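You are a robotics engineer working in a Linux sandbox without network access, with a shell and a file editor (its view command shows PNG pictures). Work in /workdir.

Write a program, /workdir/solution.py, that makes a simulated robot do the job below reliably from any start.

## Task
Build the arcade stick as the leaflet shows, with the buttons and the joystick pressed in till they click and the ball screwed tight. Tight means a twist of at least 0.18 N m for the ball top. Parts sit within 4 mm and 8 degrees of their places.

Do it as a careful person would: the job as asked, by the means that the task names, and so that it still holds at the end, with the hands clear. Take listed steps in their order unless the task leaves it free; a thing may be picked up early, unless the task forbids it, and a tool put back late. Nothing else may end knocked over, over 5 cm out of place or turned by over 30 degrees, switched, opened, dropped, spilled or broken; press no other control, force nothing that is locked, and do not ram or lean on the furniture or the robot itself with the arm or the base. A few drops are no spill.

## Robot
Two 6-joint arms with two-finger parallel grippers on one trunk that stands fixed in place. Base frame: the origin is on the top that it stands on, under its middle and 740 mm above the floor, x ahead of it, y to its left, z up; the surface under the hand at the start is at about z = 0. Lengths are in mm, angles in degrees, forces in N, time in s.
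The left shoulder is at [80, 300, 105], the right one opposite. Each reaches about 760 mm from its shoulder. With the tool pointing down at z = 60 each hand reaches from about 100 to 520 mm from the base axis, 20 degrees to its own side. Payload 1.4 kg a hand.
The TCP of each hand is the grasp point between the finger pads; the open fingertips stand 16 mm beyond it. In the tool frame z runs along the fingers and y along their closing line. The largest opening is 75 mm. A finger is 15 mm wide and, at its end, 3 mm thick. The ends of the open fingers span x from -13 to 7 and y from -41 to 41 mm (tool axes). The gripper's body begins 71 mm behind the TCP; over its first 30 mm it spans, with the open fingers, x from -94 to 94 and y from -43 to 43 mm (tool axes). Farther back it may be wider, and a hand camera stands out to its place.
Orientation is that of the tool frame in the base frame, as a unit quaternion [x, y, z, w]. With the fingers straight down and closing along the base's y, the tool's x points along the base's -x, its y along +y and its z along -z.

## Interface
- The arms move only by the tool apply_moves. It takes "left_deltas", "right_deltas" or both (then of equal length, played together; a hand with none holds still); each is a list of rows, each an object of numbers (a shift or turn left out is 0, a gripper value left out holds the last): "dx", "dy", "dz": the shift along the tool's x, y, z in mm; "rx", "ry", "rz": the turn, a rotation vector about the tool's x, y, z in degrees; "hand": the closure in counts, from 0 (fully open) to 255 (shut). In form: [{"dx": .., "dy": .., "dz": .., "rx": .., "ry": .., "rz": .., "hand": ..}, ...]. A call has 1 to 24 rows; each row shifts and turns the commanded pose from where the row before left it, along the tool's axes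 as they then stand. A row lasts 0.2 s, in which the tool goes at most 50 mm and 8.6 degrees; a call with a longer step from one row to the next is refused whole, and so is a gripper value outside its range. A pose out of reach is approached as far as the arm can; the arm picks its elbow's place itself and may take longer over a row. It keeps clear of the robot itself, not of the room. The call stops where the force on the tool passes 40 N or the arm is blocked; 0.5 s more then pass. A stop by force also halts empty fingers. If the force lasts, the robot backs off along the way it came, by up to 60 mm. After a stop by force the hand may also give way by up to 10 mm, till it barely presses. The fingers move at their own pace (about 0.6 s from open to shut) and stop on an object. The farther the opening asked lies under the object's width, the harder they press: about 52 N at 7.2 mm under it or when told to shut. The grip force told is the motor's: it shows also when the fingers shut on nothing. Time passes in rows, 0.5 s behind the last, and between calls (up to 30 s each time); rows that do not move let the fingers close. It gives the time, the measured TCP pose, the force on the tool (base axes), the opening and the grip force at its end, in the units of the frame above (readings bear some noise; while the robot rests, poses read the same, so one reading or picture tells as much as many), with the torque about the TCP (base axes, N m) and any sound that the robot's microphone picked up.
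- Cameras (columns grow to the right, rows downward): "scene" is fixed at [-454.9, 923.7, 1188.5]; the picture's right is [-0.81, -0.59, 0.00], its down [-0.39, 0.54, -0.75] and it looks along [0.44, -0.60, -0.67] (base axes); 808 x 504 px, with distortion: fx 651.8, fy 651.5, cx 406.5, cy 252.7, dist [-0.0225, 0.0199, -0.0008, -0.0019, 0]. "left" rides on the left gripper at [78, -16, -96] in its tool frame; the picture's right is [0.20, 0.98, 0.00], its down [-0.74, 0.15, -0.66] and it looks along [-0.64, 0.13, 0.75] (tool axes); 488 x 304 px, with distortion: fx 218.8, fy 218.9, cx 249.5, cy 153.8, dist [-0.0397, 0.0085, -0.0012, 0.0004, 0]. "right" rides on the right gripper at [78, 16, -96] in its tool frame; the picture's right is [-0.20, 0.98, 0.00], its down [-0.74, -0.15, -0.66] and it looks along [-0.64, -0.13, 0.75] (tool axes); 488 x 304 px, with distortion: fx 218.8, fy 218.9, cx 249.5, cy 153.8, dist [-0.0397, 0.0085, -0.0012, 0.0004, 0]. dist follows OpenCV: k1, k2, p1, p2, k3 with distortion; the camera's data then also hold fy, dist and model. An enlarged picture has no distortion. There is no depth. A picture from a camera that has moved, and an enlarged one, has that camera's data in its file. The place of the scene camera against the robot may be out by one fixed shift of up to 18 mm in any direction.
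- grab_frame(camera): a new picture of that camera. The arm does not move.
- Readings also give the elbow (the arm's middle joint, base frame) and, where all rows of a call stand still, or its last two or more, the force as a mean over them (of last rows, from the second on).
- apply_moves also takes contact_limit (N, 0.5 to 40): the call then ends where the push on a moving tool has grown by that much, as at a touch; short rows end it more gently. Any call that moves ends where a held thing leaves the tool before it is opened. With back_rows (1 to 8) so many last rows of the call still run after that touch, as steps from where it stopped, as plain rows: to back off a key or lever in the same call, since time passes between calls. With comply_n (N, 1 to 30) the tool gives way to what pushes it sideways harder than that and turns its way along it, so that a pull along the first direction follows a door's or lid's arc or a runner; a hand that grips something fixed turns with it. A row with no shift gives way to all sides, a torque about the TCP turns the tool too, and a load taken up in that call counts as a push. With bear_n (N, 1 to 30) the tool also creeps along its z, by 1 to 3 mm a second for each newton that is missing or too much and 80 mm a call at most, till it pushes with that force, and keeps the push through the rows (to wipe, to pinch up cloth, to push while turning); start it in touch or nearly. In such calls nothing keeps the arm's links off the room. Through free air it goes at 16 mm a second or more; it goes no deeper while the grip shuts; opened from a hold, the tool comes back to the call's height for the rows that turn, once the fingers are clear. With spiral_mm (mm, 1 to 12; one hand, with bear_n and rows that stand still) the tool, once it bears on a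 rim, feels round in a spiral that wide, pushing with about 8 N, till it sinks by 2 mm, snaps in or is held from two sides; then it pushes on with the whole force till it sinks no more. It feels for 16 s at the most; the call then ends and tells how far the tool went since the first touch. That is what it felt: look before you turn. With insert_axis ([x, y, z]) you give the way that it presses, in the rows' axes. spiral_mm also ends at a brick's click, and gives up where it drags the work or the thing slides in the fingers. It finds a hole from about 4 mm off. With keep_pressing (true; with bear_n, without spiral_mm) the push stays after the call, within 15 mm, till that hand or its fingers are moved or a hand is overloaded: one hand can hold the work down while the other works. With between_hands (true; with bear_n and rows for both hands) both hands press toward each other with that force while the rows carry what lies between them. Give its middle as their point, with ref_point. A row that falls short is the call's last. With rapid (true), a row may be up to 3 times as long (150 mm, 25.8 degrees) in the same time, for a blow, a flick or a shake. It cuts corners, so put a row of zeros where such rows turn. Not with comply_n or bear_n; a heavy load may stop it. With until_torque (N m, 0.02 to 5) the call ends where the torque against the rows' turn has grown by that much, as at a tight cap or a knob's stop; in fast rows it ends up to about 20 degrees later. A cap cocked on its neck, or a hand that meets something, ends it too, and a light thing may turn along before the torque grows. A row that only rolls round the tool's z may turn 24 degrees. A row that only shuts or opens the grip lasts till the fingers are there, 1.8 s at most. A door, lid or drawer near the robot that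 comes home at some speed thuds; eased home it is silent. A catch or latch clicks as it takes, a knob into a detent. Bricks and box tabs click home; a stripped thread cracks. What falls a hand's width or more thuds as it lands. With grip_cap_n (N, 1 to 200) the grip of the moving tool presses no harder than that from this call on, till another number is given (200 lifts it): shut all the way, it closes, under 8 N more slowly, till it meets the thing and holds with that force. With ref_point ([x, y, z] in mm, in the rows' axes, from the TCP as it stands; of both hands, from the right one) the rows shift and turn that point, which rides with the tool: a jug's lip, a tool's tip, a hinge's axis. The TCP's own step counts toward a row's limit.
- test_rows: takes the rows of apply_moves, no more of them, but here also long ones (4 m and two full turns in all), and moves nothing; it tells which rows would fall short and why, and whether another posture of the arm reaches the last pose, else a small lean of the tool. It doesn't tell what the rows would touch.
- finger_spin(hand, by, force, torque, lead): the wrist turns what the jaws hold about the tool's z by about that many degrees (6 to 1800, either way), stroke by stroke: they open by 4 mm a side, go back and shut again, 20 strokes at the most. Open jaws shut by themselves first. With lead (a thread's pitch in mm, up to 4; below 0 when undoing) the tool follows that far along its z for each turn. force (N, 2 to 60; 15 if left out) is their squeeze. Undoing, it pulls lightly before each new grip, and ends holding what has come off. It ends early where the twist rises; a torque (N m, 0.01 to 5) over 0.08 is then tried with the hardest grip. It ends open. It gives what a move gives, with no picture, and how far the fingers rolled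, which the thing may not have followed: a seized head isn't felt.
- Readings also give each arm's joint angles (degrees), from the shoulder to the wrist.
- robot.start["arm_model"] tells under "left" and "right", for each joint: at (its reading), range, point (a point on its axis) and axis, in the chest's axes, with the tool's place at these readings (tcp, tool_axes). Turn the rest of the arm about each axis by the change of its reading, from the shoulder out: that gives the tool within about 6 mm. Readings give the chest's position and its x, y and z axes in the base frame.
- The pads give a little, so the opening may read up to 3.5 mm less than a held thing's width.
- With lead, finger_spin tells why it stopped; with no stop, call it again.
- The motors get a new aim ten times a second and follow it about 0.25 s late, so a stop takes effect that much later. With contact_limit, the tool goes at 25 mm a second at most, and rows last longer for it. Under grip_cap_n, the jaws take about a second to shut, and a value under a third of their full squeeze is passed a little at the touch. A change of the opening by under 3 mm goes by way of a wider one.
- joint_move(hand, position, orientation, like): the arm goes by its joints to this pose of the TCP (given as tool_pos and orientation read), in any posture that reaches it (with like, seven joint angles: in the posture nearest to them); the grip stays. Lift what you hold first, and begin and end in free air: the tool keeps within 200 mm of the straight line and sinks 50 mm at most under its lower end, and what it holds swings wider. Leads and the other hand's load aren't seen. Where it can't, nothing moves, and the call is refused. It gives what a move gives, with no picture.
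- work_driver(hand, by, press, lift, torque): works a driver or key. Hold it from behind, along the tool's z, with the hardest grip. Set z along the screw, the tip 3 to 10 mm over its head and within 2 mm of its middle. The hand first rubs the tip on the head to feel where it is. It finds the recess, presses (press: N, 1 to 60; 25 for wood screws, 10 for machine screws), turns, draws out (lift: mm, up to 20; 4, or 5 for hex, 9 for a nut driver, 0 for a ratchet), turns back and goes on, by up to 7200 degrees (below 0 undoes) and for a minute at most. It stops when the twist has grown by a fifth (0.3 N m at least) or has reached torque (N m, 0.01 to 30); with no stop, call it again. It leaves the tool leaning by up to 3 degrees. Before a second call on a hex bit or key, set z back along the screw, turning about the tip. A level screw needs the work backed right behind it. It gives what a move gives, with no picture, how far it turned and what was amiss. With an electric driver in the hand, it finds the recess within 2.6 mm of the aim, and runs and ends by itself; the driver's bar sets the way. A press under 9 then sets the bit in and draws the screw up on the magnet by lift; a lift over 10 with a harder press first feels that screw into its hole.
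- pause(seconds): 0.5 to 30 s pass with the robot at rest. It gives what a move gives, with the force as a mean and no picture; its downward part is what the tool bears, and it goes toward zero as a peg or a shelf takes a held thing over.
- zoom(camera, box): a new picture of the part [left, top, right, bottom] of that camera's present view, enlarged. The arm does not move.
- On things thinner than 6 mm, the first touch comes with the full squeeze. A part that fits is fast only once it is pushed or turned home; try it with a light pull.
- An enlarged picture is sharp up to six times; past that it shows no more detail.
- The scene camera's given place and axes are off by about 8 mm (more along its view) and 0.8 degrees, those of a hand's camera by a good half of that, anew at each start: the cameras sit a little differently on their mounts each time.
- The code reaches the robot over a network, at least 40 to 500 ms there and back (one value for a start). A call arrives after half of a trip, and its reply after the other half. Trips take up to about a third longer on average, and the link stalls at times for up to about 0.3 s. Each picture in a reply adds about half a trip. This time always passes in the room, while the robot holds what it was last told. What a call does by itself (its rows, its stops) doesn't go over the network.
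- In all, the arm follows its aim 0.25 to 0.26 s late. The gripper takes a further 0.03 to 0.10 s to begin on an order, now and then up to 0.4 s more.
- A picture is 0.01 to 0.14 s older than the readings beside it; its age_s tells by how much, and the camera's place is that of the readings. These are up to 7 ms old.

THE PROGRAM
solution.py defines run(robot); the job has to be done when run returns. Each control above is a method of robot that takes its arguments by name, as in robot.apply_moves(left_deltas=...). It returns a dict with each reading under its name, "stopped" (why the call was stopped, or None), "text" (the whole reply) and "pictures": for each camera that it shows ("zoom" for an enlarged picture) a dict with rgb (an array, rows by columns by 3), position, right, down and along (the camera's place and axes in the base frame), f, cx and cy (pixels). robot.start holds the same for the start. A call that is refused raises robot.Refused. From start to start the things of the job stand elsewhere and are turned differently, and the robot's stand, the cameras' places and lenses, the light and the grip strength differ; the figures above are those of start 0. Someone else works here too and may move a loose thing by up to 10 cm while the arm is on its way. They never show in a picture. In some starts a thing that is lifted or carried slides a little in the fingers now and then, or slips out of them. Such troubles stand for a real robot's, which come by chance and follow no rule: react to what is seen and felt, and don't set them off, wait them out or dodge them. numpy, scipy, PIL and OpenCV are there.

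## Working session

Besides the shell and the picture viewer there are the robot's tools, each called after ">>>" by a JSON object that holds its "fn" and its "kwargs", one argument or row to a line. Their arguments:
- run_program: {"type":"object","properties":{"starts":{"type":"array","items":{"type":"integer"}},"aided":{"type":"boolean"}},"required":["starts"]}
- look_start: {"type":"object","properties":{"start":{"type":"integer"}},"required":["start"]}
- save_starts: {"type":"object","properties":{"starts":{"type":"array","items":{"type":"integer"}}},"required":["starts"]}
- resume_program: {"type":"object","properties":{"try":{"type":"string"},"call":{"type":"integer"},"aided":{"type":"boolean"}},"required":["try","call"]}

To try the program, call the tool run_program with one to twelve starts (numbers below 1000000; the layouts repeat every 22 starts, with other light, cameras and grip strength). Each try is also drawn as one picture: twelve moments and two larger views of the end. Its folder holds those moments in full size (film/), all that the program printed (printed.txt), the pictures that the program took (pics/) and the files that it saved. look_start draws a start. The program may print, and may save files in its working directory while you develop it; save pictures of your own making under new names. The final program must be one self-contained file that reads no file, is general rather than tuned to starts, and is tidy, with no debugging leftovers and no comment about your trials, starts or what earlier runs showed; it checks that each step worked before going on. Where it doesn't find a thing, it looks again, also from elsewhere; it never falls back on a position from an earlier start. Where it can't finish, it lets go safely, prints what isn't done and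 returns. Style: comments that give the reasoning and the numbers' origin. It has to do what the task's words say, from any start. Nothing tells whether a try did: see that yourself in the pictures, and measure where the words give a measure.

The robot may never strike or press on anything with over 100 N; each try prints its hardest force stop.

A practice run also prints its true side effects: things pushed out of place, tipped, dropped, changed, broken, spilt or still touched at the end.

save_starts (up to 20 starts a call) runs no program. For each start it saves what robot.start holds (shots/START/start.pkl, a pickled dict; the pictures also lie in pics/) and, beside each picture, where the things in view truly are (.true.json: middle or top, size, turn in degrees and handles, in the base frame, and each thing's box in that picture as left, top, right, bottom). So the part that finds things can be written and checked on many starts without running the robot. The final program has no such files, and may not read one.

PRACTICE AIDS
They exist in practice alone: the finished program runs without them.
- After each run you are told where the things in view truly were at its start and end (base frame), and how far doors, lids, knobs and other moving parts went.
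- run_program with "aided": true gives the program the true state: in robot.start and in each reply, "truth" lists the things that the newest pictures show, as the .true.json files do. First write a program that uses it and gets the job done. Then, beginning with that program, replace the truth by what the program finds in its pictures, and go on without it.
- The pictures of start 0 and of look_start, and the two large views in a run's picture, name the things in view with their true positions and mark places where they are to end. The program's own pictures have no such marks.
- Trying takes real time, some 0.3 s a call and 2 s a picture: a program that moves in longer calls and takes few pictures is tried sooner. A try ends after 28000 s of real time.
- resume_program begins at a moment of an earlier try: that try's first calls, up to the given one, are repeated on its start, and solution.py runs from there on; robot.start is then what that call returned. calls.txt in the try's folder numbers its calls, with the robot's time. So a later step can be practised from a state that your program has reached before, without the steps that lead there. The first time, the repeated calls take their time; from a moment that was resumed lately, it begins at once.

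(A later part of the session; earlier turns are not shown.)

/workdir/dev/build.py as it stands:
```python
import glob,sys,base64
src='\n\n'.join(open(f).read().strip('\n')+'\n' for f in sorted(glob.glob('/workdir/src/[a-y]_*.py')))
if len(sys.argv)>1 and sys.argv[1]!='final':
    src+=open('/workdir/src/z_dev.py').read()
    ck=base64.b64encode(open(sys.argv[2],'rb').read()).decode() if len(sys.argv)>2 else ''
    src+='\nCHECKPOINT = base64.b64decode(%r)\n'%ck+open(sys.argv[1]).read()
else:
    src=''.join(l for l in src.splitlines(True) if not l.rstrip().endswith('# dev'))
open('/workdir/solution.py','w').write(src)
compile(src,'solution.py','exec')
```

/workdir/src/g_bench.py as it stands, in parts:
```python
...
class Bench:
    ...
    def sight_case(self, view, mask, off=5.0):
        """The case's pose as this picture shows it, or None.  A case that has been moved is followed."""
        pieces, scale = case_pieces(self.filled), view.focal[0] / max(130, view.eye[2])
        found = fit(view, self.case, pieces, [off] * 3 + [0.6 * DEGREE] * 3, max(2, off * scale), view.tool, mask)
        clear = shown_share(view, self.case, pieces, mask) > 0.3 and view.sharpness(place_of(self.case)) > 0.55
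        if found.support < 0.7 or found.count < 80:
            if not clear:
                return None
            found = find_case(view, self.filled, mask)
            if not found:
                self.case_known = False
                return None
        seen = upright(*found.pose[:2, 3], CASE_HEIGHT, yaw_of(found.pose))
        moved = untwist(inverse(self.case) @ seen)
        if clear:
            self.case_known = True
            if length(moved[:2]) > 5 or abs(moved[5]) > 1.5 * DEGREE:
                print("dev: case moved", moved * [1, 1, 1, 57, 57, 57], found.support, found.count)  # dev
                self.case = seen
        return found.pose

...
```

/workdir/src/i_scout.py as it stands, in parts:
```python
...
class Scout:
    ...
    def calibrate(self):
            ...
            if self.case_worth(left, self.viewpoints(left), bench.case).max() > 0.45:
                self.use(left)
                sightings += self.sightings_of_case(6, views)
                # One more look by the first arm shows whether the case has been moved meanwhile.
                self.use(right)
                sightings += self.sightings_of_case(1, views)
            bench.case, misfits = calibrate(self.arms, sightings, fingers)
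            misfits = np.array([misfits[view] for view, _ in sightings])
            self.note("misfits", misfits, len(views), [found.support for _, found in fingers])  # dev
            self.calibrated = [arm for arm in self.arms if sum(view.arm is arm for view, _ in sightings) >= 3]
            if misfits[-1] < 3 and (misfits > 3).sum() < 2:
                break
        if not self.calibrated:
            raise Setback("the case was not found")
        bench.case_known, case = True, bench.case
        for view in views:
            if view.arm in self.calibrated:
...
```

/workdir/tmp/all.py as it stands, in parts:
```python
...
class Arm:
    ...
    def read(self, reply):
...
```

```bash
cd /workdir; head -20 tmp/fake/18_0.txt | cut -c1-150; sed -i 's/self.note("misfits", misfits,/self.note("misfits", str(misfits),/' src/i_scout.py
```

```text
  48.8 [21] misfits [ 0.3  0.3  0.2 28.  21.3 13.5] 7 [np.float64(1.0), np.float64(1.0)] F [0. 0. 0.]
  48.8 [21] search right 10.35 10
The orange button: the case is not where it was.
  52.0 [23] SETBACK
  58.6 [26] search right 7.73 10
  65.4 [35] search right 6.77 13
  71.4 [41] --- orange button right 4.4 True [ 456.2 -327.8   15. ] pitch 6
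  77.2 [45] seen [-0.1  1.1  0. ] 2.2
  81.6 [47] gripped [-0.1  0.5  0.   0.   0.1  0.1] 26.0 F [0. 0. 0.]
  85.2 [49] held 1.00 n 28 [-0.2  0.2  0.6  0.   0.1 -0. ]
  85.2 [49] case [ 0.8  0.1 -1.1 -0.1 -0.2  0.1] F [0. 0. 0.]
  87.6 [51] held 1.00 n 50 [ 0.1 -0.1 -0.  -0.2 -0.2 -0. ]
  87.6 [51] case [ 0.2  0.3 -0.5  0.1  0.   0.1] F [0. 0. 0.]
  87.6 [51] seen [ 0.3  1.1 26.6 -0.  -0.5  0.3] F [0. 0. 0.]
  89.9 [53] trimmed [ 0.3  0.2 26.6 -0.3 -0.5  0.3] F [0. 0. 0.]
  92.2 [55] sunk [-2.   0.  10.8 -0.4  2.1  0.3] F [0. 0. 0.]
  95.0 [57] case [ 0.1  0.1 -0.3 -0.  -0.1  0.1] F [0. 0. 0.]
  95.0 [57] seated 1.00 n 65 [-0.4  0.3  2.6 -0.1  0.2  0.1]
   [59] apply_moves: heard: snap
  99.2 [59] pressed [ 0.7  0.5 -0.7  0.   0.   0. ] 8 F [0. 0. 0.]
```

```bash
cd /workdir
python3 - <<'E'
p='src/g_bench.py'; s=open(p).read()
s=s.replace('''            if not clear:
                return None
''','''            if not clear or found.support >= 0.7:
                return None
''')
open(p,'w').write(s)
E
python3 dev/build.py dev/m4.py runs/017_start1/ck_0386_seat.bin
```

```text
(no output)
```

>>> {"fn": "resume_program", "kwargs": {
  "try": "017_start1",
  "call": 386,
  "aided": true
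}}

```text
start 1: the program ran to its end; ended at 1130 s after 229 calls; force stops 0; side effects: none; picture: runs/020_start1/film.png
truly, at the start (base frame, mm): arcade stick case middle [325.0, -27.0, 26.0], turned -89.0 degrees; dust washer middle [271.0, 185.0, 15.0], turned -100.0 degrees; shaft sleeve middle [202.0, -115.0, 16.0], turned -12.0 degrees; joystick unit middle [464.0, 199.0, 37.0], turned -131.0 degrees; ball top middle [113.0, 170.0, 16.0], turned 3.0 degrees; red arcade button middle [477.0, -5.0, 15.0], turned -49.0 degrees; yellow arcade button middle [264.0, -240.0, 15.0], turned 35.0 degrees; green arcade button middle [323.0, -270.0, 15.0], turned 97.0 degrees; blue arcade button middle [471.0, -268.0, 15.0], turned 3.0 degrees; green arcade button middle [206.0, -342.0, 15.0], turned -6.0 degrees; blue arcade button middle [413.0, -243.0, 15.0], turned 156.0 degrees; red arcade button middle [479.0, -126.0, 15.0], turned 96.0 degrees; yellow arcade button middle [426.0, -356.0, 15.0], turned -169.0 degrees; small orange button middle [145.0, -28.0, 15.0], turned 26.0 degrees; small purple button middle [488.0, 67.0, 15.0], turned -170.0 degrees; boot stick middle [367.0, 319.0, 29.0], turned -90.0 degrees
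truly, at the end (base frame, mm): arcade stick case middle [325.0, -27.0, 26.0], turned -89.0 degrees; dust washer middle [314.0, 62.0, 55.0], turned -101.0 degrees; shaft sleeve middle [314.0, 61.0, 72.0], turned 104.0 degrees; joystick unit middle [314.0, 61.0, 61.0], turned -179.0 degrees; ball top middle [314.0, 61.0, 104.0], turned -75.0 degrees; red arcade button middle [290.0, -96.0, 45.0], turned -45.0 degrees; yellow arcade button middle [334.0, -54.0, 45.0], turned 90.0 degrees; green arcade button middle [334.0, -96.0, 45.0], turned 136.0 degrees; blue arcade button middle [290.0, -54.0, 45.0], turned -13.0 degrees; green arcade button middle [277.0, -13.0, 45.0], turned 15.0 degrees; blue arcade button middle [323.0, -138.0, 45.0], turned -148.0 degrees; red arcade button middle [321.0, -12.0, 45.0], turned 91.0 degrees; yellow arcade button middle [279.0, -139.0, 45.0], turned -134.0 degrees; small orange button middle [386.0, -53.0, 45.0], turned 61.0 degrees; small purple button middle [386.0, -95.0, 45.0], turned 166.0 degrees; sound card middle [237.0, 366.0, 38.0], turned -90.0 degrees
0, -27.0, 26.0] -89.0 0 [0.0, 52.0]
      true  ball top [314.0, 61.0, 104.0] -74.0 0 [88.0, 120.0]
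more 0.5 0.04 [-0.23, -0.1, 0.0] 33.0
      true  arcade stick case [325.0, -27.0, 26.0] -89.0 0 [0.0, 52.0]
      true  ball top [314.0, 61.0, 104.0] -74.0 0 [88.0, 120.0]
more 0.6 -0.0 [-0.23, -0.1, 0.05] 33.0
      true  arcade stick case [325.0, -27.0, 26.0] -89.0 0 [0.0, 52.0]
      true  ball top [314.0, 61.0, 104.0] -74.0 0 [88.0, 120.0]
more 0.6 0.0 [-0.16, -0.05, 0.04] 33.0
      true  arcade stick case [325.0, -27.0, 26.0] -89.0 0 [0.0, 52.0]
      true  ball top [314.0, 61.0, 104.0] -74.0 0 [88.0, 120.0]
more 0.7 0.21 [-0.26, -0.09, 0.12] 33.0
      true  arcade stick case [325.0, -27.0, 26.0] -89.0 0 [0.0, 52.0]
      true  ball top [314.0, 61.0, 104.0] -74.0 0 [88.0, 120.0]
more 0.7 0.0 [-0.26, -0.12, 0.08] 33.0
      true  arcade stick case [325.0, -27.0, 26.0] -89.0 0 [0.0, 52.0]
      true  ball top [314.0, 61.0, 104.0] -74.0 0 [88.0, 120.0]
more 0.8 0.0 [-0.24, -0.04, 0.06] 33.0
      true  arcade stick case [325.0, -27.0, 26.0] -89.0 0 [0.0, 52.0]
      true  ball top [314.0, 61.0, 104.0] -74.0 0 [88.0, 120.0]
more 0.8 -0.01 [-0.23, -0.05, 0.06] 33.0
      true  arcade stick case [325.0, -27.0, 26.0] -89.0 0 [0.0, 52.0]
      true  ball top [314.0, 61.0, 104.0] -74.0 0 [88.0, 120.0]
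more 1.0 0.0 [-0.23, -0.03, 0.06] 33.0
      true  arcade stick case [325.0, -27.0, 26.0] -89.0 0 [0.0, 52.0]
      true  ball top [314.0, 61.0, 104.0] -74.0 0 [88.0, 120.0]
more 1.0 0.0 [-0.25, -0.04, 0.04] 33.0
      true  arcade stick case [325.0, -27.0, 26.0] -89.0 0 [0.0, 52.0]
      true  ball top [314.0, 61.0, 104.0] -74.0 0 [88.0, 120.0]
more 1.2 0.07 [-0.31, -0.02, 0.02] 33.0
      true  arcade stick case [325.0, -27.0, 26.0] -89.0 0 [0.0, 52.0]
      true  ball top [314.0, 61.0, 104.0] -74.0 0 [88.0, 120.0]
more 1.2 -0.0 [-0.35, -0.05, 0.03] 33.0
      true  arcade stick case [325.0, -27.0, 26.0] -89.0 0 [0.0, 52.0]
      true  ball top [314.0, 61.0, 104.0] -75.0 0 [88.0, 120.0]
more 1.5 -0.03 [-0.37, -0.01, 0.05] 33.0
      true  arcade stick case [325.0, -27.0, 26.0] -89.0 0 [0.0, 52.0]
      true  ball top [314.0, 61.0, 104.0] -75.0 0 [88.0, 120.0]
more 1.5 0.06 [-0.35, -0.07, 0.01] 33.0
      true  arcade stick case [325.0, -27.0, 26.0] -89.0 0 [0.0, 52.0]
      true  ball top [314.0, 61.0, 104.0] -75.0 0 [88.0, 120.0]
1118.7 [611] case [ 0.2  0.3  0.7  0.3 -0.1  0.1] F [ 1.3 -1.4  1.4]
1118.7 [611] seated 0.87 n 59 [-0.2 -0.4 -0.8  0.1 -0.   0.1]
```

```bash
cd /workdir; grep -v "true  arcade" runs/020_start1/printed.txt | cut -c1-190 | head -90
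```

```text
   0.0 [386] --- dust washer left 0.4 True [269.6 183.4  15. ] pitch 0
 692.0 [389] seen [0.4 1.7 0. ] 2.3
 702.0 [393] gripped [ 0.4  0.4  0.9 -0.   0.1 -0.2] 36.2 F [-0.8  0.2  1.7]
 705.0 [395] held 0.95 n 41 [-1.4 -0.4 -0.4 -0.7  0.7  0. ]
 705.0 [395] case [-0.3 -0.2 -0.7  0.2 -0.3  0. ] F [-2.5  2.1 -1.8]
 707.8 [397] held 0.88 n 53 [-0.4 -0.1  0.5 -0.1  0.2 -0. ]
 707.8 [397] case [-0.  -0.3  0.4  0.1 -0.1  0.1] F [ 2.5 -1.   0.7]
 707.8 [397] seen [ 0.6 -0.3 50.5 -0.4 -0.2  0.4] F [ 2.5 -1.   0.7]
 716.1 [403] trimmed [ 0.1 -0.2 46.8  0.1  0.6  0.4] F [-0.6  0.1 -0.3]
 718.6 [405] sunk [-0.   0.5 31.8  2.2  2.1  0.5] F [-1.6  1.   1. ]
      true  dust washer [314.0, 62.0, 55.0] -101.0 0 [54.0, 56.0]
 721.4 [408] case [-0.1  1.5 -1.2  0.3  0.1  0.1] F [-3.1  1.1 -2. ]
 721.4 [408] seated 0.95 n 91 [ 0.1  0.4  0.3  0.1 -0.2  0.1]
 721.4 [408] --- shaft sleeve left 1.7 True [ 198.2 -116.    15.5] pitch 6
 731.7 [412] seen [0.1 0.4 0. ] 2.3
 746.0 [420] gripped [ 0.5  0.6 -1.1  0.3  0.4  0.2] 14.3 F [-0.9  2.5 -0. ]
 751.5 [422] held 1.00 n 18 [-0.1 -0.1 -1.5 -0.3 -0.1 -0. ]
 751.5 [422] case [0.3 0.7 0.8 0.1 0.1 0.1] F [ 2.3 -1.9  1.7]
 754.1 [424] held 1.00 n 29 [-0.   0.1  0.   0.8  1.3 -0. ]
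 754.1 [424] case [0.5 0.9 0.3 0.1 0.1 0.2] F [ 2.3 -2.9  0.7]
 754.1 [424] seen [ 0.5  1.2 46.7  1.4 -1.6 -0.2] F [ 2.3 -2.9  0.7]
 762.4 [430] trimmed [-1.   0.4 46.3  1.3 -1.3 -0.2] F [-0.5  0.2 -0.3]
 765.0 [432] sunk [-0.4  0.5 29.6  2.8 -3.8 -0.1] F [-0.8  0.6  0.1]
      true  shaft sleeve [314.0, 61.0, 72.0] 104.0 0 [56.0, 87.0]
 767.8 [435] case [-0.6  0.7 -0.4  0.1  0.3 -0.1] F [-2.7  1.8 -1.1]
 767.8 [435] seated 0.96 n 55 [ 0.1 -0.2  0.4  0.1  0.   0. ]
 767.8 [435] --- ball top left 1.0 True [111.5 169.7  16. ] pitch 6
 772.4 [438] seen [0.1 1.7 0. ] 2.1
 778.9 [440] gripped [ 0.1 -0.8 -1.3  0.3  0.4  0. ] 32.2 F [0.5 0.1 5.1]
 782.7 [442] held 0.76 n 26 [ 1.9  1.1 -1.8 -0.2  0.5 -0. ]
 782.7 [442] case [ 0.2  0.2 -0.3  0.3 -0.   0.1] F [-2.5  1.6 -1.5]
 785.3 [444] held 0.76 n 41 [-0.7 -0.2  0.8 -0.   0.1  0. ]
 785.3 [444] case [ 0.   0.2  0.6  0.1 -0.   0. ] F [ 2.5 -1.5  0.3]
 785.3 [444] seen [ 0.2 -0.3 14.7  0.3  0.2  0.3] F [ 2.5 -1.5  0.3]
 785.3 [444] trimmed [ 0.2 -0.3 14.7  0.3  0.2  0.3] F [ 2.5 -1.5  0.3]
 788.5 [446] sunk [1.1 0.8 3.7 2.3 0.7 0.2] F [-1.7  2.   1.5]
   [447] apply_moves: stopped in row 3 (left hand): the torque grew by the amount asked; the commanded pose is now the measured one
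 789.9 [447] stroke the left arm was stopped: stopped in row 3 (left hand): the torque grew by the amount asked; the commanded pose is now the measured one
 793.5 [450] pulled 0 rose 2.00535233819123 [ 0.8 -0.6 -0.7]
      true  ball top [314.0, 61.0, 109.0] 33.0 0 [93.0, 125.0]
 797.7 [454] case [0.2 0.6 0.2 0.1 0.4 0.2] F [-1.6  0.8 -1.7]
 797.7 [454] seated 0.74 n 59 [ 1.   0.9  3.6 -0.2  0.2  0.1]
 824.7 [464] stroke [ 2.   1.3 -1.5  0.   0.   0. ] 235 235 [-0.2 -0.1  0.1] 33.2 F [ 1.3 -1.5  1.5]
 848.8 [470] stroke [ 1.   0.9 -1.6  0.   0.   0. ] 235 470 [-0.2 -0.1  0.1] 33.1 F [-0.1 -2.2 -0.1]
 871.3 [476] stroke [ 0.8  1.1 -1.2  0.   0.   0. ] 235 705 [-0.1 -0.   0. ] 33.5 F [ 1.2 -1.9  0.6]
 895.6 [482] stroke [ 1.1  1.  -1.9  0.   0.   0. ] 235 940 [-0.2 -0.1  0.1] 33.5 F [ 0.2 -0.9  0.2]
 922.3 [490] stroke [ 0.5  0.7 -0.9  0.   0.   0. ] 235 1175 [-0.2 -0.1  0. ] 33.2 F [ 1.3 -1.3  0.8]
 949.8 [500] stroke [ 0.8  1.1 -1.4  0.   0.   0. ] 235 1410 [-0.2 -0.1  0.1] 33.2 F [-0.3 -2.   0.7]
   [511] apply_moves: stopped in row 3 (left hand): the torque grew by the amount asked; the commanded pose is now the measured one
 972.6 [511] stroke the left arm was stopped: stopped in row 3 (left hand): the torque grew by the amount asked; the commanded pose is now the measured one
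 973.8 [512] stroke [-0.1 -0.1 -0.   0.   0.   0. ] 5 1460 [0.1 0.2 0.1] 32.8 F [1.3 0.6 0. ]
      true  ball top [314.0, 61.0, 105.0] 61.0 0 [89.0, 121.0]
 978.5 [516] wrung 1.53 [0.3 0.5 0. ] 32.3
 981.0 [518] wrung 1.62 [0.2 0.4 0. ] 32.3
 983.6 [520] wrung 1.77 [0.3 0.5 0.1] 32.2
 986.0 [522] wrung 1.62 [0.3 0.5 0.1] 32.2
 988.6 [524] wrung 1.66 [0.3 0.5 0.1] 32.2
 991.1 [526] wrung 1.44 [0.3 0.5 0.1] 32.2
 993.6 [528] wrung 1.47 [0.3 0.5 0. ] 32.2
 996.2 [530] wrung 1.57 [0.4 0.5 0.1] 32.3
 998.8 [532] wrung 1.49 [0.3 0.4 0.1] 32.3
1001.3 [534] wrung 1.55 [0.4 0.4 0. ] 32.3
1003.8 [536] wrung 1.55 [0.3 0.4 0.1] 32.3
1006.4 [538] wrung 1.33 [0.5 0.5 0.1] 32.3
      true  ball top [314.0, 61.0, 105.0] 41.0 0 [89.0, 121.0]
1025.6 [545] stroke [ 0.7  1.  -1.5  0.   0.   0. ] 235 1695 [-0.2 -0.1  0.1] 33.4 F [ 0.8 -1.6 -0.1]
1052.8 [553] stroke [ 1.1  1.2 -1.3  0.   0.   0. ] 235 1930 [-0.1  0.   0.1] 33.5 F [ 2.3 -1.8 -0.2]
      true  ball top [314.0, 61.0, 104.0] -69.0 0 [88.0, 120.0]
1057.4 [557] wrung 1.79 [-0.5 -0.1  0. ] 33.0
1060.0 [559] wrung 1.56 [-0.5 -0.2  0. ] 33.0
1062.5 [561] wrung 1.5 [-0.5 -0.1  0.1] 33.0
1065.1 [563] wrung 0.39 [-0.4 -0.1  0. ] 33.0
1067.6 [565] wrung 0.06 [-0.3 -0.1  0.1] 33.0
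      true  ball top [314.0, 61.0, 104.0] -74.0 0 [88.0, 120.0]
more 0.5 0.14 [-0.26, -0.07, 0.02] 33.0
      true  ball top [314.0, 61.0, 104.0] -74.0 0 [88.0, 120.0]
more 0.5 0.04 [-0.23, -0.1, 0.0] 33.0
      true  ball top [314.0, 61.0, 104.0] -74.0 0 [88.0, 120.0]
more 0.6 -0.0 [-0.23, -0.1, 0.05] 33.0
      true  ball top [314.0, 61.0, 104.0] -74.0 0 [88.0, 120.0]
more 0.6 0.0 [-0.16, -0.05, 0.04] 33.0
      true  ball top [314.0, 61.0, 104.0] -74.0 0 [88.0, 120.0]
more 0.7 0.21 [-0.26, -0.09, 0.12] 33.0
      true  ball top [314.0, 61.0, 104.0] -74.0 0 [88.0, 120.0]
more 0.7 0.0 [-0.26, -0.12, 0.08] 33.0
      true  ball top [314.0, 61.0, 104.0] -74.0 0 [88.0, 120.0]
more 0.8 0.0 [-0.24, -0.04, 0.06] 33.0
      true  ball top [314.0, 61.0, 104.0] -74.0 0 [88.0, 120.0]
more 0.8 -0.01 [-0.23, -0.05, 0.06] 33.0
      true  ball top [314.0, 61.0, 104.0] -74.0 0 [88.0, 120.0]
```

```bash
cd /workdir; ls; wc -l src/*.py dev/*.py; ls runs
```

```text
dev
pics
runs
shots
solution.py
src
start0
tmp
   114 src/a_base.py
   325 src/b_arm.py
   197 src/c_vision.py
   151 src/d_models.py
   295 src/e_find.py
   160 src/f_clear.py
   185 src/g_bench.py
    91 src/h_plan.py
   186 src/i_scout.py
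   358 src/j_job.py
    82 src/z_dev.py
    10 dev/build.py
    27 dev/e1.py
    18 dev/e2.py
    38 dev/e3.py
    32 dev/e4.py
   154 dev/fake.py
    71 dev/kin0.py
    22 dev/lib.py
    61 dev/m1.py
    15 dev/m2.py
    91 dev/m3.py
    41 dev/m4.py
     9 dev/main.py
    49 dev/replay.py
    36 dev/views.py
    91 dev/vis0.py
  2909 total
002_start1
004_start1
005_start11
005_start7
005_start8
006_start1
007_start1
007_start10
007_start15
008_start7
009_start7
010_start2
011_start1
012_start2
013_start1
014_start1
015_start2
015_start23
016_start1
017_start1
018_start1
019_start1
020_start1
```

```bash
cd /workdir; cat src/a_base.py src/b_arm.py
```

```text
"""Builds the arcade stick that the leaflet shows.

Lengths are in mm, forces in N and angles in radians unless a comment says otherwise.
A pose is a 4 x 4 matrix.  A part's frame has its origin in the middle of its foot; the
case's frame has it in the middle of the top plate, x along the long side.
"""
import itertools
from collections import namedtuple
from dataclasses import dataclass

import cv2
import numpy as np
from scipy.optimize import least_squares
from scipy.spatial.transform import Rotation

DEGREE = np.pi / 180
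UP = np.array([0.0, 0.0, 1.0])


class Setback(Exception):
    """A step did not work out; the job can go on after a new look."""


# ---------------------------------------------------------------- geometry

def turn(vector):
    vector = np.array(vector, float)
    return Rotation.from_rotvec(vector.reshape(-1, 3)).as_matrix().reshape(vector.shape + (3,))


def turn_vector(matrix):
    return Rotation.from_matrix(matrix.reshape(-1, 3, 3)).as_rotvec().reshape(matrix.shape[:-1])


def pose(rotation, position):
    rotation, position = np.asarray(rotation, float), np.asarray(position, float)
    result = np.zeros(np.broadcast_shapes(rotation.shape[:-2], position.shape[:-1]) + (4, 4))
    result[..., :3, :3], result[..., :3, 3], result[..., 3, 3] = rotation, position, 1
    return result


def inverse(frame):
    return np.linalg.inv(frame)


def shift(x=0.0, y=0.0, z=0.0):
    return pose(np.eye(3), (x, y, z))


def upright(x, y, z=0.0, yaw=0.0):
    return pose(turn(np.multiply.outer(yaw, UP)), np.stack(np.broadcast_arrays(x, y, z), -1))


def twist(step):
    """The pose for a shift and a rotation vector."""
    return pose(turn(step[..., 3:6]), step[..., :3])


def untwist(frame):
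    return np.concatenate([frame[..., :3, 3], turn_vector(frame[..., :3, :3])], -1)


def carry(frame, points):
    return np.asarray(points, float) @ np.swapaxes(frame[..., :3, :3], -1, -2) + frame[..., None, :3, 3]


def place_of(frame):
    return frame[..., :3, 3]


def yaw_of(frame):
    return np.arctan2(frame[..., 1, 0], frame[..., 0, 0])


def tilt_of(frame):
    return np.arccos(np.clip(frame[..., 2, 2], -1, 1))


def length(vector):
    return np.linalg.norm(vector, axis=-1)


def apart(first, second):
    """The level distance between two points."""
    return length((first - second)[..., :2])


def unit(vector):
    return vector / np.maximum(length(vector), 1e-9)[..., None]


def wrap(angle, period=2 * np.pi):
    return (angle + period / 2) % period - period / 2


def hand_turn(yaw, pitch):
    """Fingers down, the camera looking along `yaw`, the tips swung that way by `pitch`."""
    swing = turn(np.multiply.outer(pitch, [0, -1, 0]))
    return turn(np.multiply.outer(yaw, UP)) @ swing @ np.diag([-1.0, 1.0, -1.0])


def ring(radius, z=0.0, count=48):
    angle = np.arange(count) * 2 * np.pi / count
    return np.column_stack([radius * np.cos(angle), radius * np.sin(angle), np.full(count, z)])


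def drum(radius, low, high):
    return np.vstack([ring(radius, low), ring(radius, high)])


def block(xs, ys, zs):
    return np.array(list(itertools.product(xs, ys, zs)), float)


# ---------------------------------------------------------------- the arm

# Measured on this kind of arm: the motors' stiffness (N m/rad) and how far the aim
# has to lead a joint before its friction lets go.
STIFFNESS = np.array([80.0, 80.0, 80.0, 10.0, 10.0, 10.0])
FRICTION = np.array([0.35, 1.0, 0.8, 0.55, 0.55, 0.55]) * DEGREE
# The joints' true angles differ from their readings by an offset, a sag under the
# arm's weight (per N m) and play in the gears.  These are the usual values and their
# spread; the calibration finds the present ones.
USUAL_ERRORS = np.array([[0, 0, 0, 0, 0, 0],
                         [0, 0.06, 0.12, 0.4, 0.7, 0],
                         [0.1, 0.05, 0.05, 0.08, 0.08, 0.15]]) * DEGREE
ERROR_SPREAD = np.array([[2.5, 2.5, 2.5, 2.5, 2.5, 2.5],
                         [0.001, 0.05, 0.06, 0.25, 0.25, 0.001],
                         [0.06, 0.04, 0.04, 0.06, 0.06, 0.15]]) * DEGREE
# The arm's foot may also stand off its place and lean (three shifts, three turns).
USUAL_FOOT = np.array([0, 0, 0, 0, -0.8 * DEGREE, 0])
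FOOT_SPREAD = np.array([10, 4, 3, 0.5 * DEGREE, 0.5 * DEGREE, 1e-4])
# Rough masses (kg) of the links behind joints 2 to 6, only for the shape of the sag.
LINK_MASSES = np.array([1.3, 1.0, 0.45, 0.4, 0.7])
# An aim beyond a joint's range is clipped and so lost track of; friction lead and
# the controller's scatter need this much room.
LIMIT_ROOM = 2.5 * DEGREE
FULL_OPENING = 75.0


class Link:
    """The robot's controls.  A refusal becomes a Setback, and sounds are kept till they are cleared."""

    def __init__(self, robot):
        self.robot, self.start, self.heard = robot, robot.start, ""

    def call(self, control, **arguments):
        try:
            reply = getattr(self.robot, control)(**arguments)
        except self.robot.Refused as refusal:
            raise Setback(f"{control} was refused: {refusal}") from None
        self.heard += f" {reply.get('heard') or ''}"
        return reply


class Arm:
    """One arm, steered joint by joint.

    The robot only takes steps of a commanded pose and never tells that pose, so it is
    set once by joint_move and from then on kept here as the joint angles `aim`.
    """

    def __init__(self, link, side):
        self.link, self.side = link, side
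        model = link.start["arm_model"][side]
        chest = np.array(link.start["chest position"], float)
        self.used = [i for i, (low, high) in enumerate(model["range"]) if low < high]
        self.at = np.radians(model["at"])[self.used]
        self.limits = np.radians(model["range"])[self.used].T
        self.points = np.array(model["point"])[self.used] + chest
        self.axes = unit(np.array(model["axis"])[self.used])
        rotation = Rotation.from_matrix(np.transpose(model["tool_axes"])).as_matrix()
        self.tool_at = pose(rotation, model["tcp"] + chest)
        self.screws = np.zeros((6, 4, 4))
        self.screws[:, :3, :3] = np.cross(np.eye(3), self.axes[:, None])
        self.screws[:, :3, 3] = np.cross(self.points, self.axes)
        self.base = self.points[0]
        self.sense = np.sign(self.axes[0, 2])   # the arms are mirrored: joint 1 counts inward on both
        self.errors, self.foot = USUAL_ERRORS.copy(), np.eye(4)
        self.given_mount = inverse(self.tool_at) @ camera_pose(link.start["pictures"][side])
        self.mount = self.given_mount
        self.aim = None
        self.bias = np.zeros(6)   # the part of aim minus reading that is not friction
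        self.way = np.zeros(6)    # -1 to 1: on which side of its play each gear stands
        self.q = self.at
        self.read(link.start)

    # ---- kinematics; all of it also works on stacks of postures

    def links(self, q):
        """How each link has moved from the model's posture."""
        angle = (q - self.at)[..., None, None]
        steps = np.eye(4) + np.sin(angle) * self.screws + (1 - np.cos(angle)) * (self.screws @ self.screws)
        for i in range(1, 6):
            steps[..., i, :, :] = steps[..., i - 1, :, :] @ steps[..., i, :, :]
        return steps

    def nominal(self, q):
        return self.links(q)[..., 5, :, :] @ self.tool_at

    def chain(self, q):
        """The tool's pose and each joint's axis and point."""
        links = self.links(q)
        axes = np.einsum("...ij,...j->...i", links[..., :3, :3], self.axes)
        points = np.einsum("...ij,...j->...i", links[..., :3, :3], self.points) + place_of(links)
        return links[..., 5, :, :] @ self.tool_at, axes, points

    def jacobian(self, q):
        tool, axes, points = self.chain(q)
        columns = np.concatenate([np.cross(axes, place_of(tool)[..., None, :] - points), axes], -1)
        return tool, np.swapaxes(columns, -1, -2)

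    def moments(self, q):
        """The weight's moment about each joint, in N m."""
        tool, axes, points = self.chain(q)
        hand = carry(tool, [[-38, 0, -110]])
        centres = np.concatenate([(points[..., 1:3, :] + points[..., 2:4, :]) / 2, points[..., 4:, :], hand], -2)
        levers = centres[..., None, :, :] - points[..., :, None, :]
        borne = np.triu(np.ones((6, 5)), -1) * LINK_MASSES * 9.81e-3
        return (np.cross(np.einsum("...jmk,jm->...jk", levers, borne), -UP) * axes).sum(-1)

    def bend(self, q, way=0.0, errors=None):
        """True minus read joint angles."""
        offset, sag, play = self.errors if errors is None else errors
        return offset + sag * self.moments(q) - play * way

    def tool_for(self, q, way=0.0):
        return self.foot @ self.nominal(q + self.bend(q, way))

    def true_chain(self, q, way=0.0):
        tool, axes, points = self.chain(q + self.bend(q, way))
        return self.foot @ tool, axes @ self.foot[:3, :3].T, carry(self.foot, points)

    @property
    def tool(self):
        return self.tool_for(self.q, self.way)

    def solve(self, targets):
        """Joint readings that truly put the tool at these poses, and whether they exist."""
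        targets = inverse(self.foot) @ targets
        wrist = carry(targets, [[-44, 0, -166]])[..., 0, :] - self.base
        heading = np.arctan2(wrist[..., 1], wrist[..., 0])
        q = np.zeros(heading.shape + (6,)) + np.array([0, 15, 90, 60, 90, 0]) * DEGREE
        q[..., 0] = self.sense * heading
        q[..., 5] = self.sense * wrap(heading - np.arctan2(-targets[..., 0, 1], targets[..., 1, 1]))
        weight = np.array([1, 1, 1, 200, 200, 200])   # a radian counts as the hand's length
        for _ in range(16):
            tool, jacobian = self.jacobian(q)
            miss = weight * self.difference(tool, targets)
            jacobian = jacobian * weight[:, None]
            across = np.swapaxes(jacobian, -1, -2)
            step = np.linalg.solve(across @ jacobian + 9 * np.eye(6), across @ miss[..., None])[..., 0]
            q = q + step / np.maximum(1, np.abs(step).max(-1, keepdims=True) / 0.4)
        q = q - self.bend(q - self.bend(q))
        return q, (length(miss) < 0.1) & (self.range_left(q) > 0)

    @staticmethod
    def difference(start, end):
        rotation = end[..., :3, :3] @ np.swapaxes(start[..., :3, :3], -1, -2)
        return np.concatenate([place_of(end) - place_of(start), turn_vector(rotation)], -1)

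    def range_left(self, q):
        room = np.minimum(q - self.limits[0], self.limits[1] - q).min(-1) - LIMIT_ROOM
        return np.minimum(room, q[..., 2] - 15 * DEGREE)   # a straight elbow cannot be steered

    # ---- readings

    def read(self, reply):
        def value(name):
            return np.array(reply[self.side + "_" + name], float)

        # The angles are told to 0.1 degree (0.7 mm at the tool), the tool's place to
        # 0.1 mm: weigh each by its rounding.
        q = np.radians(value("joint angles")[self.used])
        told = pose(Rotation.from_quat(value("orientation")).as_matrix(), value("tool_pos"))
        tool, jacobian = self.jacobian(q)
        weight = np.array([1, 1, 1, 80, 80, 80]) / 0.05
        system = np.vstack([jacobian * weight[:, None], np.eye(6) / (0.03 * DEGREE)])
        q = q + np.linalg.lstsq(system, np.r_[weight * self.difference(tool, told), np.zeros(6)], rcond=None)[0]
        self.way = np.clip(self.way + (q - self.q) / (0.2 * DEGREE), -1, 1)
        self.q = q
        self.opening = float(value("opening"))
        self.force = value("mean force" if self.side + "_mean force" in reply else "force")
        self.torque = value("torque")
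        return reply

    # ---- motion

    def aim_at(self, aim):
        """Sets the commanded pose outright."""
        aim = np.clip(aim, self.limits[0] + DEGREE / 2, self.limits[1] - DEGREE / 2)
        target = self.nominal(aim)
        self.aim = None
        reply = self.read(self.link.call(
            "joint_move", hand=self.side, position=place_of(target).tolist(),
            orientation=Rotation.from_matrix(target[:3, :3]).as_quat().tolist()))
        if reply["stopped"]:
            raise Setback(f"the {self.side} arm was stopped: {reply['stopped']}")
        self.aim = aim

    def anchor(self):
        """Makes the commanded pose known again, without moving the arm."""
        if self.aim is None:
            self.aim_at(self.q + self.bias)

    def send(self, aims, opening=None, **options):
        """Plays these aims, a row each (more where a step is too long for one)."""
        path = [self.aim]
        for aim in np.clip(aims, self.limits[0] + DEGREE / 2, self.limits[1] - DEGREE / 2):
            for count in itertools.count(1):
                part = np.linspace(path[-1], aim, count + 1)
                steps = self.steps(part)
                if length(steps[:, :3]).max() < 49 and length(steps[:, 3:]).max() < 8.5 * DEGREE:
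                    break
            path += list(part[1:])
        rows = [dict(zip(("dx", "dy", "dz", "rx", "ry", "rz"), np.r_[step[:3], np.degrees(step[3:])].tolist()))
                for step in self.steps(np.array(path)).round(9)]
        if opening is not None:
            rows[0]["hand"] = int(round(255 * (1 - np.clip(opening / FULL_OPENING, 0, 1))))
        self.aim = None
        for first in range(0, len(rows), 24):
            reply = self.read(self.link.call("apply_moves", **{self.side + "_deltas": rows[first:first + 24]}, **options))
            if reply["stopped"]:
                raise Setback(f"the {self.side} arm was stopped: {reply['stopped']}")
        self.aim = path[-1]

    def steps(self, path):
        tools = self.nominal(path)
        return untwist(inverse(tools[:-1]) @ tools[1:])

    def follow(self, postures, pace=30.0, opening=None, wait=0, free=True, **options):
        """Goes through these postures at `pace` mm a row, leading each joint by its friction.

        It first waits so many rows for the fingers.  A move that isn't `free` may be held back.
        """
        self.anchor()
        path = np.vstack([self.q, postures])
        steps = self.steps(path)
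        # 4.5 mm count as a degree, so that turns of the hand take their time too.
        spans = np.maximum.reduce([length(steps[:, :3]), length(steps[:, 3:]) * 260,
                                   np.abs(np.diff(path, axis=0)).max(1) * 200])
        along = np.r_[0, np.cumsum(spans + 1e-6)]
        count = int(np.ceil(along[-1] / pace)) + (2 if along[-1] > 8 else 0)
        speed = np.minimum(np.minimum(np.arange(count) + 1.0, count - np.arange(count) - 0.5), 2.0)
        marks = np.r_[0, np.cumsum(speed)] / speed.sum() * along[-1]
        path = np.column_stack([np.interp(marks, along, joint) for joint in path.T])
        lead, aims = np.clip(self.aim - self.q - self.bias, -FRICTION, FRICTION), []
        for before, after in zip(path, path[1:]):
            lead = np.where(np.abs(after - before) > 0.03 * DEGREE, np.sign(after - before) * FRICTION, lead)
            aims.append(after + self.bias + lead)
        self.send([self.aim] * wait + aims + aims[-1:], opening, **options)
        # Each row adds a little scatter to the robot's own aim; where the joints end tells of it.
        moved = free & (np.abs(path[-1] - path[max(0, count - 2)]) > 0.4 * DEGREE)
        self.aim = self.aim - np.where(moved, 0.5 * np.clip(path[-1] - self.q, -DEGREE, DEGREE), 0)

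    def line(self, target, start=None):
        """Postures along the straight way to a pose of the tool, or None."""
        start = self.tool if start is None else start
        step = self.difference(start, target)
        share = np.linspace(0, 1, int(max(length(step[:3]), 200 * length(step[3:])) / 12) + 2)[1:, None]
        q, found = self.solve(pose(turn(share * step[3:]) @ start[:3, :3], place_of(start) + share * step[:3]))
        return q if found[-1] and found.mean() > 0.6 else None

    def go(self, target, pace=14.0, opening=None, wait=0, free=True):
        postures = self.line(target)
        if postures is None:
            raise Setback(f"the {self.side} arm cannot reach {place_of(target).round()}")
        self.follow(postures, pace, opening, wait, free)

    def fingers(self, opening, rows=3, **options):
        self.anchor()
        self.send([self.aim] * rows, opening, **options)

    def nudge(self, step, learn=True):
        """Turns some joints by a little, while the others rest inside their friction.

        Rows scatter by about 1 mm; joint_move repeats to a third of that.
        """
        side = np.sign(step)
        self.aim_at(self.q + step + self.bias + side * FRICTION)
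        self.read(self.link.call("pause", seconds=0.5))   # the wrist creeps for that long
        if learn:
            seen = np.clip(self.aim - self.q - side * FRICTION, -1.5 * DEGREE, 1.5 * DEGREE)
            self.bias = np.where(side != 0, seen, self.bias)

    def levers(self, point):
        """Where a point that rides with the tool is, and how each joint moves it (a row each)."""
        tool, axes, points = self.true_chain(self.q, self.way)
        here = carry(tool, [point])[0]
        return here, np.cross(axes, here - points)

    def sink(self, point, depth, learn=False):
        """Lowers a point of the tool by the shoulder alone, which moves it nearly straight down."""
        self.nudge(np.eye(6)[1] * -depth / self.levers(point)[1][1, 2], learn)

    def trim(self, point, goal, above=0.0, across=0.45, yaw=None, tries=5):
        """Holds a point of the tool so high above `goal` that sinking brings it there.

        The two wrist joints do it, at the cost of a quarter degree of tilt for each mm:
        they are the ones that can make small steps.
        """
        for _ in range(tries):
            here, levers = self.levers(point)
            step = np.zeros(6)
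            if yaw is not None:
                step[5] = wrap(np.arctan2(-self.tool[0, 1], self.tool[1, 1]) - yaw)
                step[5] *= abs(step[5]) > 0.25 * DEGREE
            step[[1, 3, 4]] = np.linalg.solve(levers[[1, 3, 4]].T, goal - here - levers[5] * step[5])
            step[1] += above / levers[1, 2]
            effect = length(levers * step[:, None])
            step[:5] *= (effect > [0, 1.4, 0, across, across, 0])[:5]
            if not step.any():
                return
            if max(effect[3], effect[4]) > 4:
                miss = np.r_[goal + above * UP - here, 0, 0, 0]
                step = np.linalg.lstsq(self.jacobian(self.q)[1], miss, rcond=None)[0]
                step *= np.abs(step) > 0.1 * DEGREE
            self.nudge(step)

    def lead_for(self, point, force, torque=np.zeros(3)):
        """How far the aim has to lead each joint for a point of the tool to push and twist so hard.

        Led by just that, the soft wrist doesn't swerve.
        """
        axes = self.true_chain(self.q, self.way)[1]
        return (self.levers(point)[1] @ force / 1000 + axes @ torque) / STIFFNESS

    def press(self, point, force, rows=3):
        """Pushes straight down at a point that already touches, the force growing evenly."""
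        self.anchor()
        goal = self.q + self.bias + self.lead_for(point, -force * UP) + np.eye(6)[1] * FRICTION
        self.send(list(np.linspace(self.aim, goal, rows + 1)[1:]) + [goal])

    def wring(self, torque):
        """Twists clockwise about the upright, as hard as that and so by two or three degrees at most."""
        lead = self.lead_for(np.zeros(3), np.zeros(3), -torque * UP)
        lead[5] += np.sign(lead[5]) * FRICTION[5]
        self.aim_at(self.q + self.bias + lead)
        self.read(self.link.call("pause", seconds=0.5))
```

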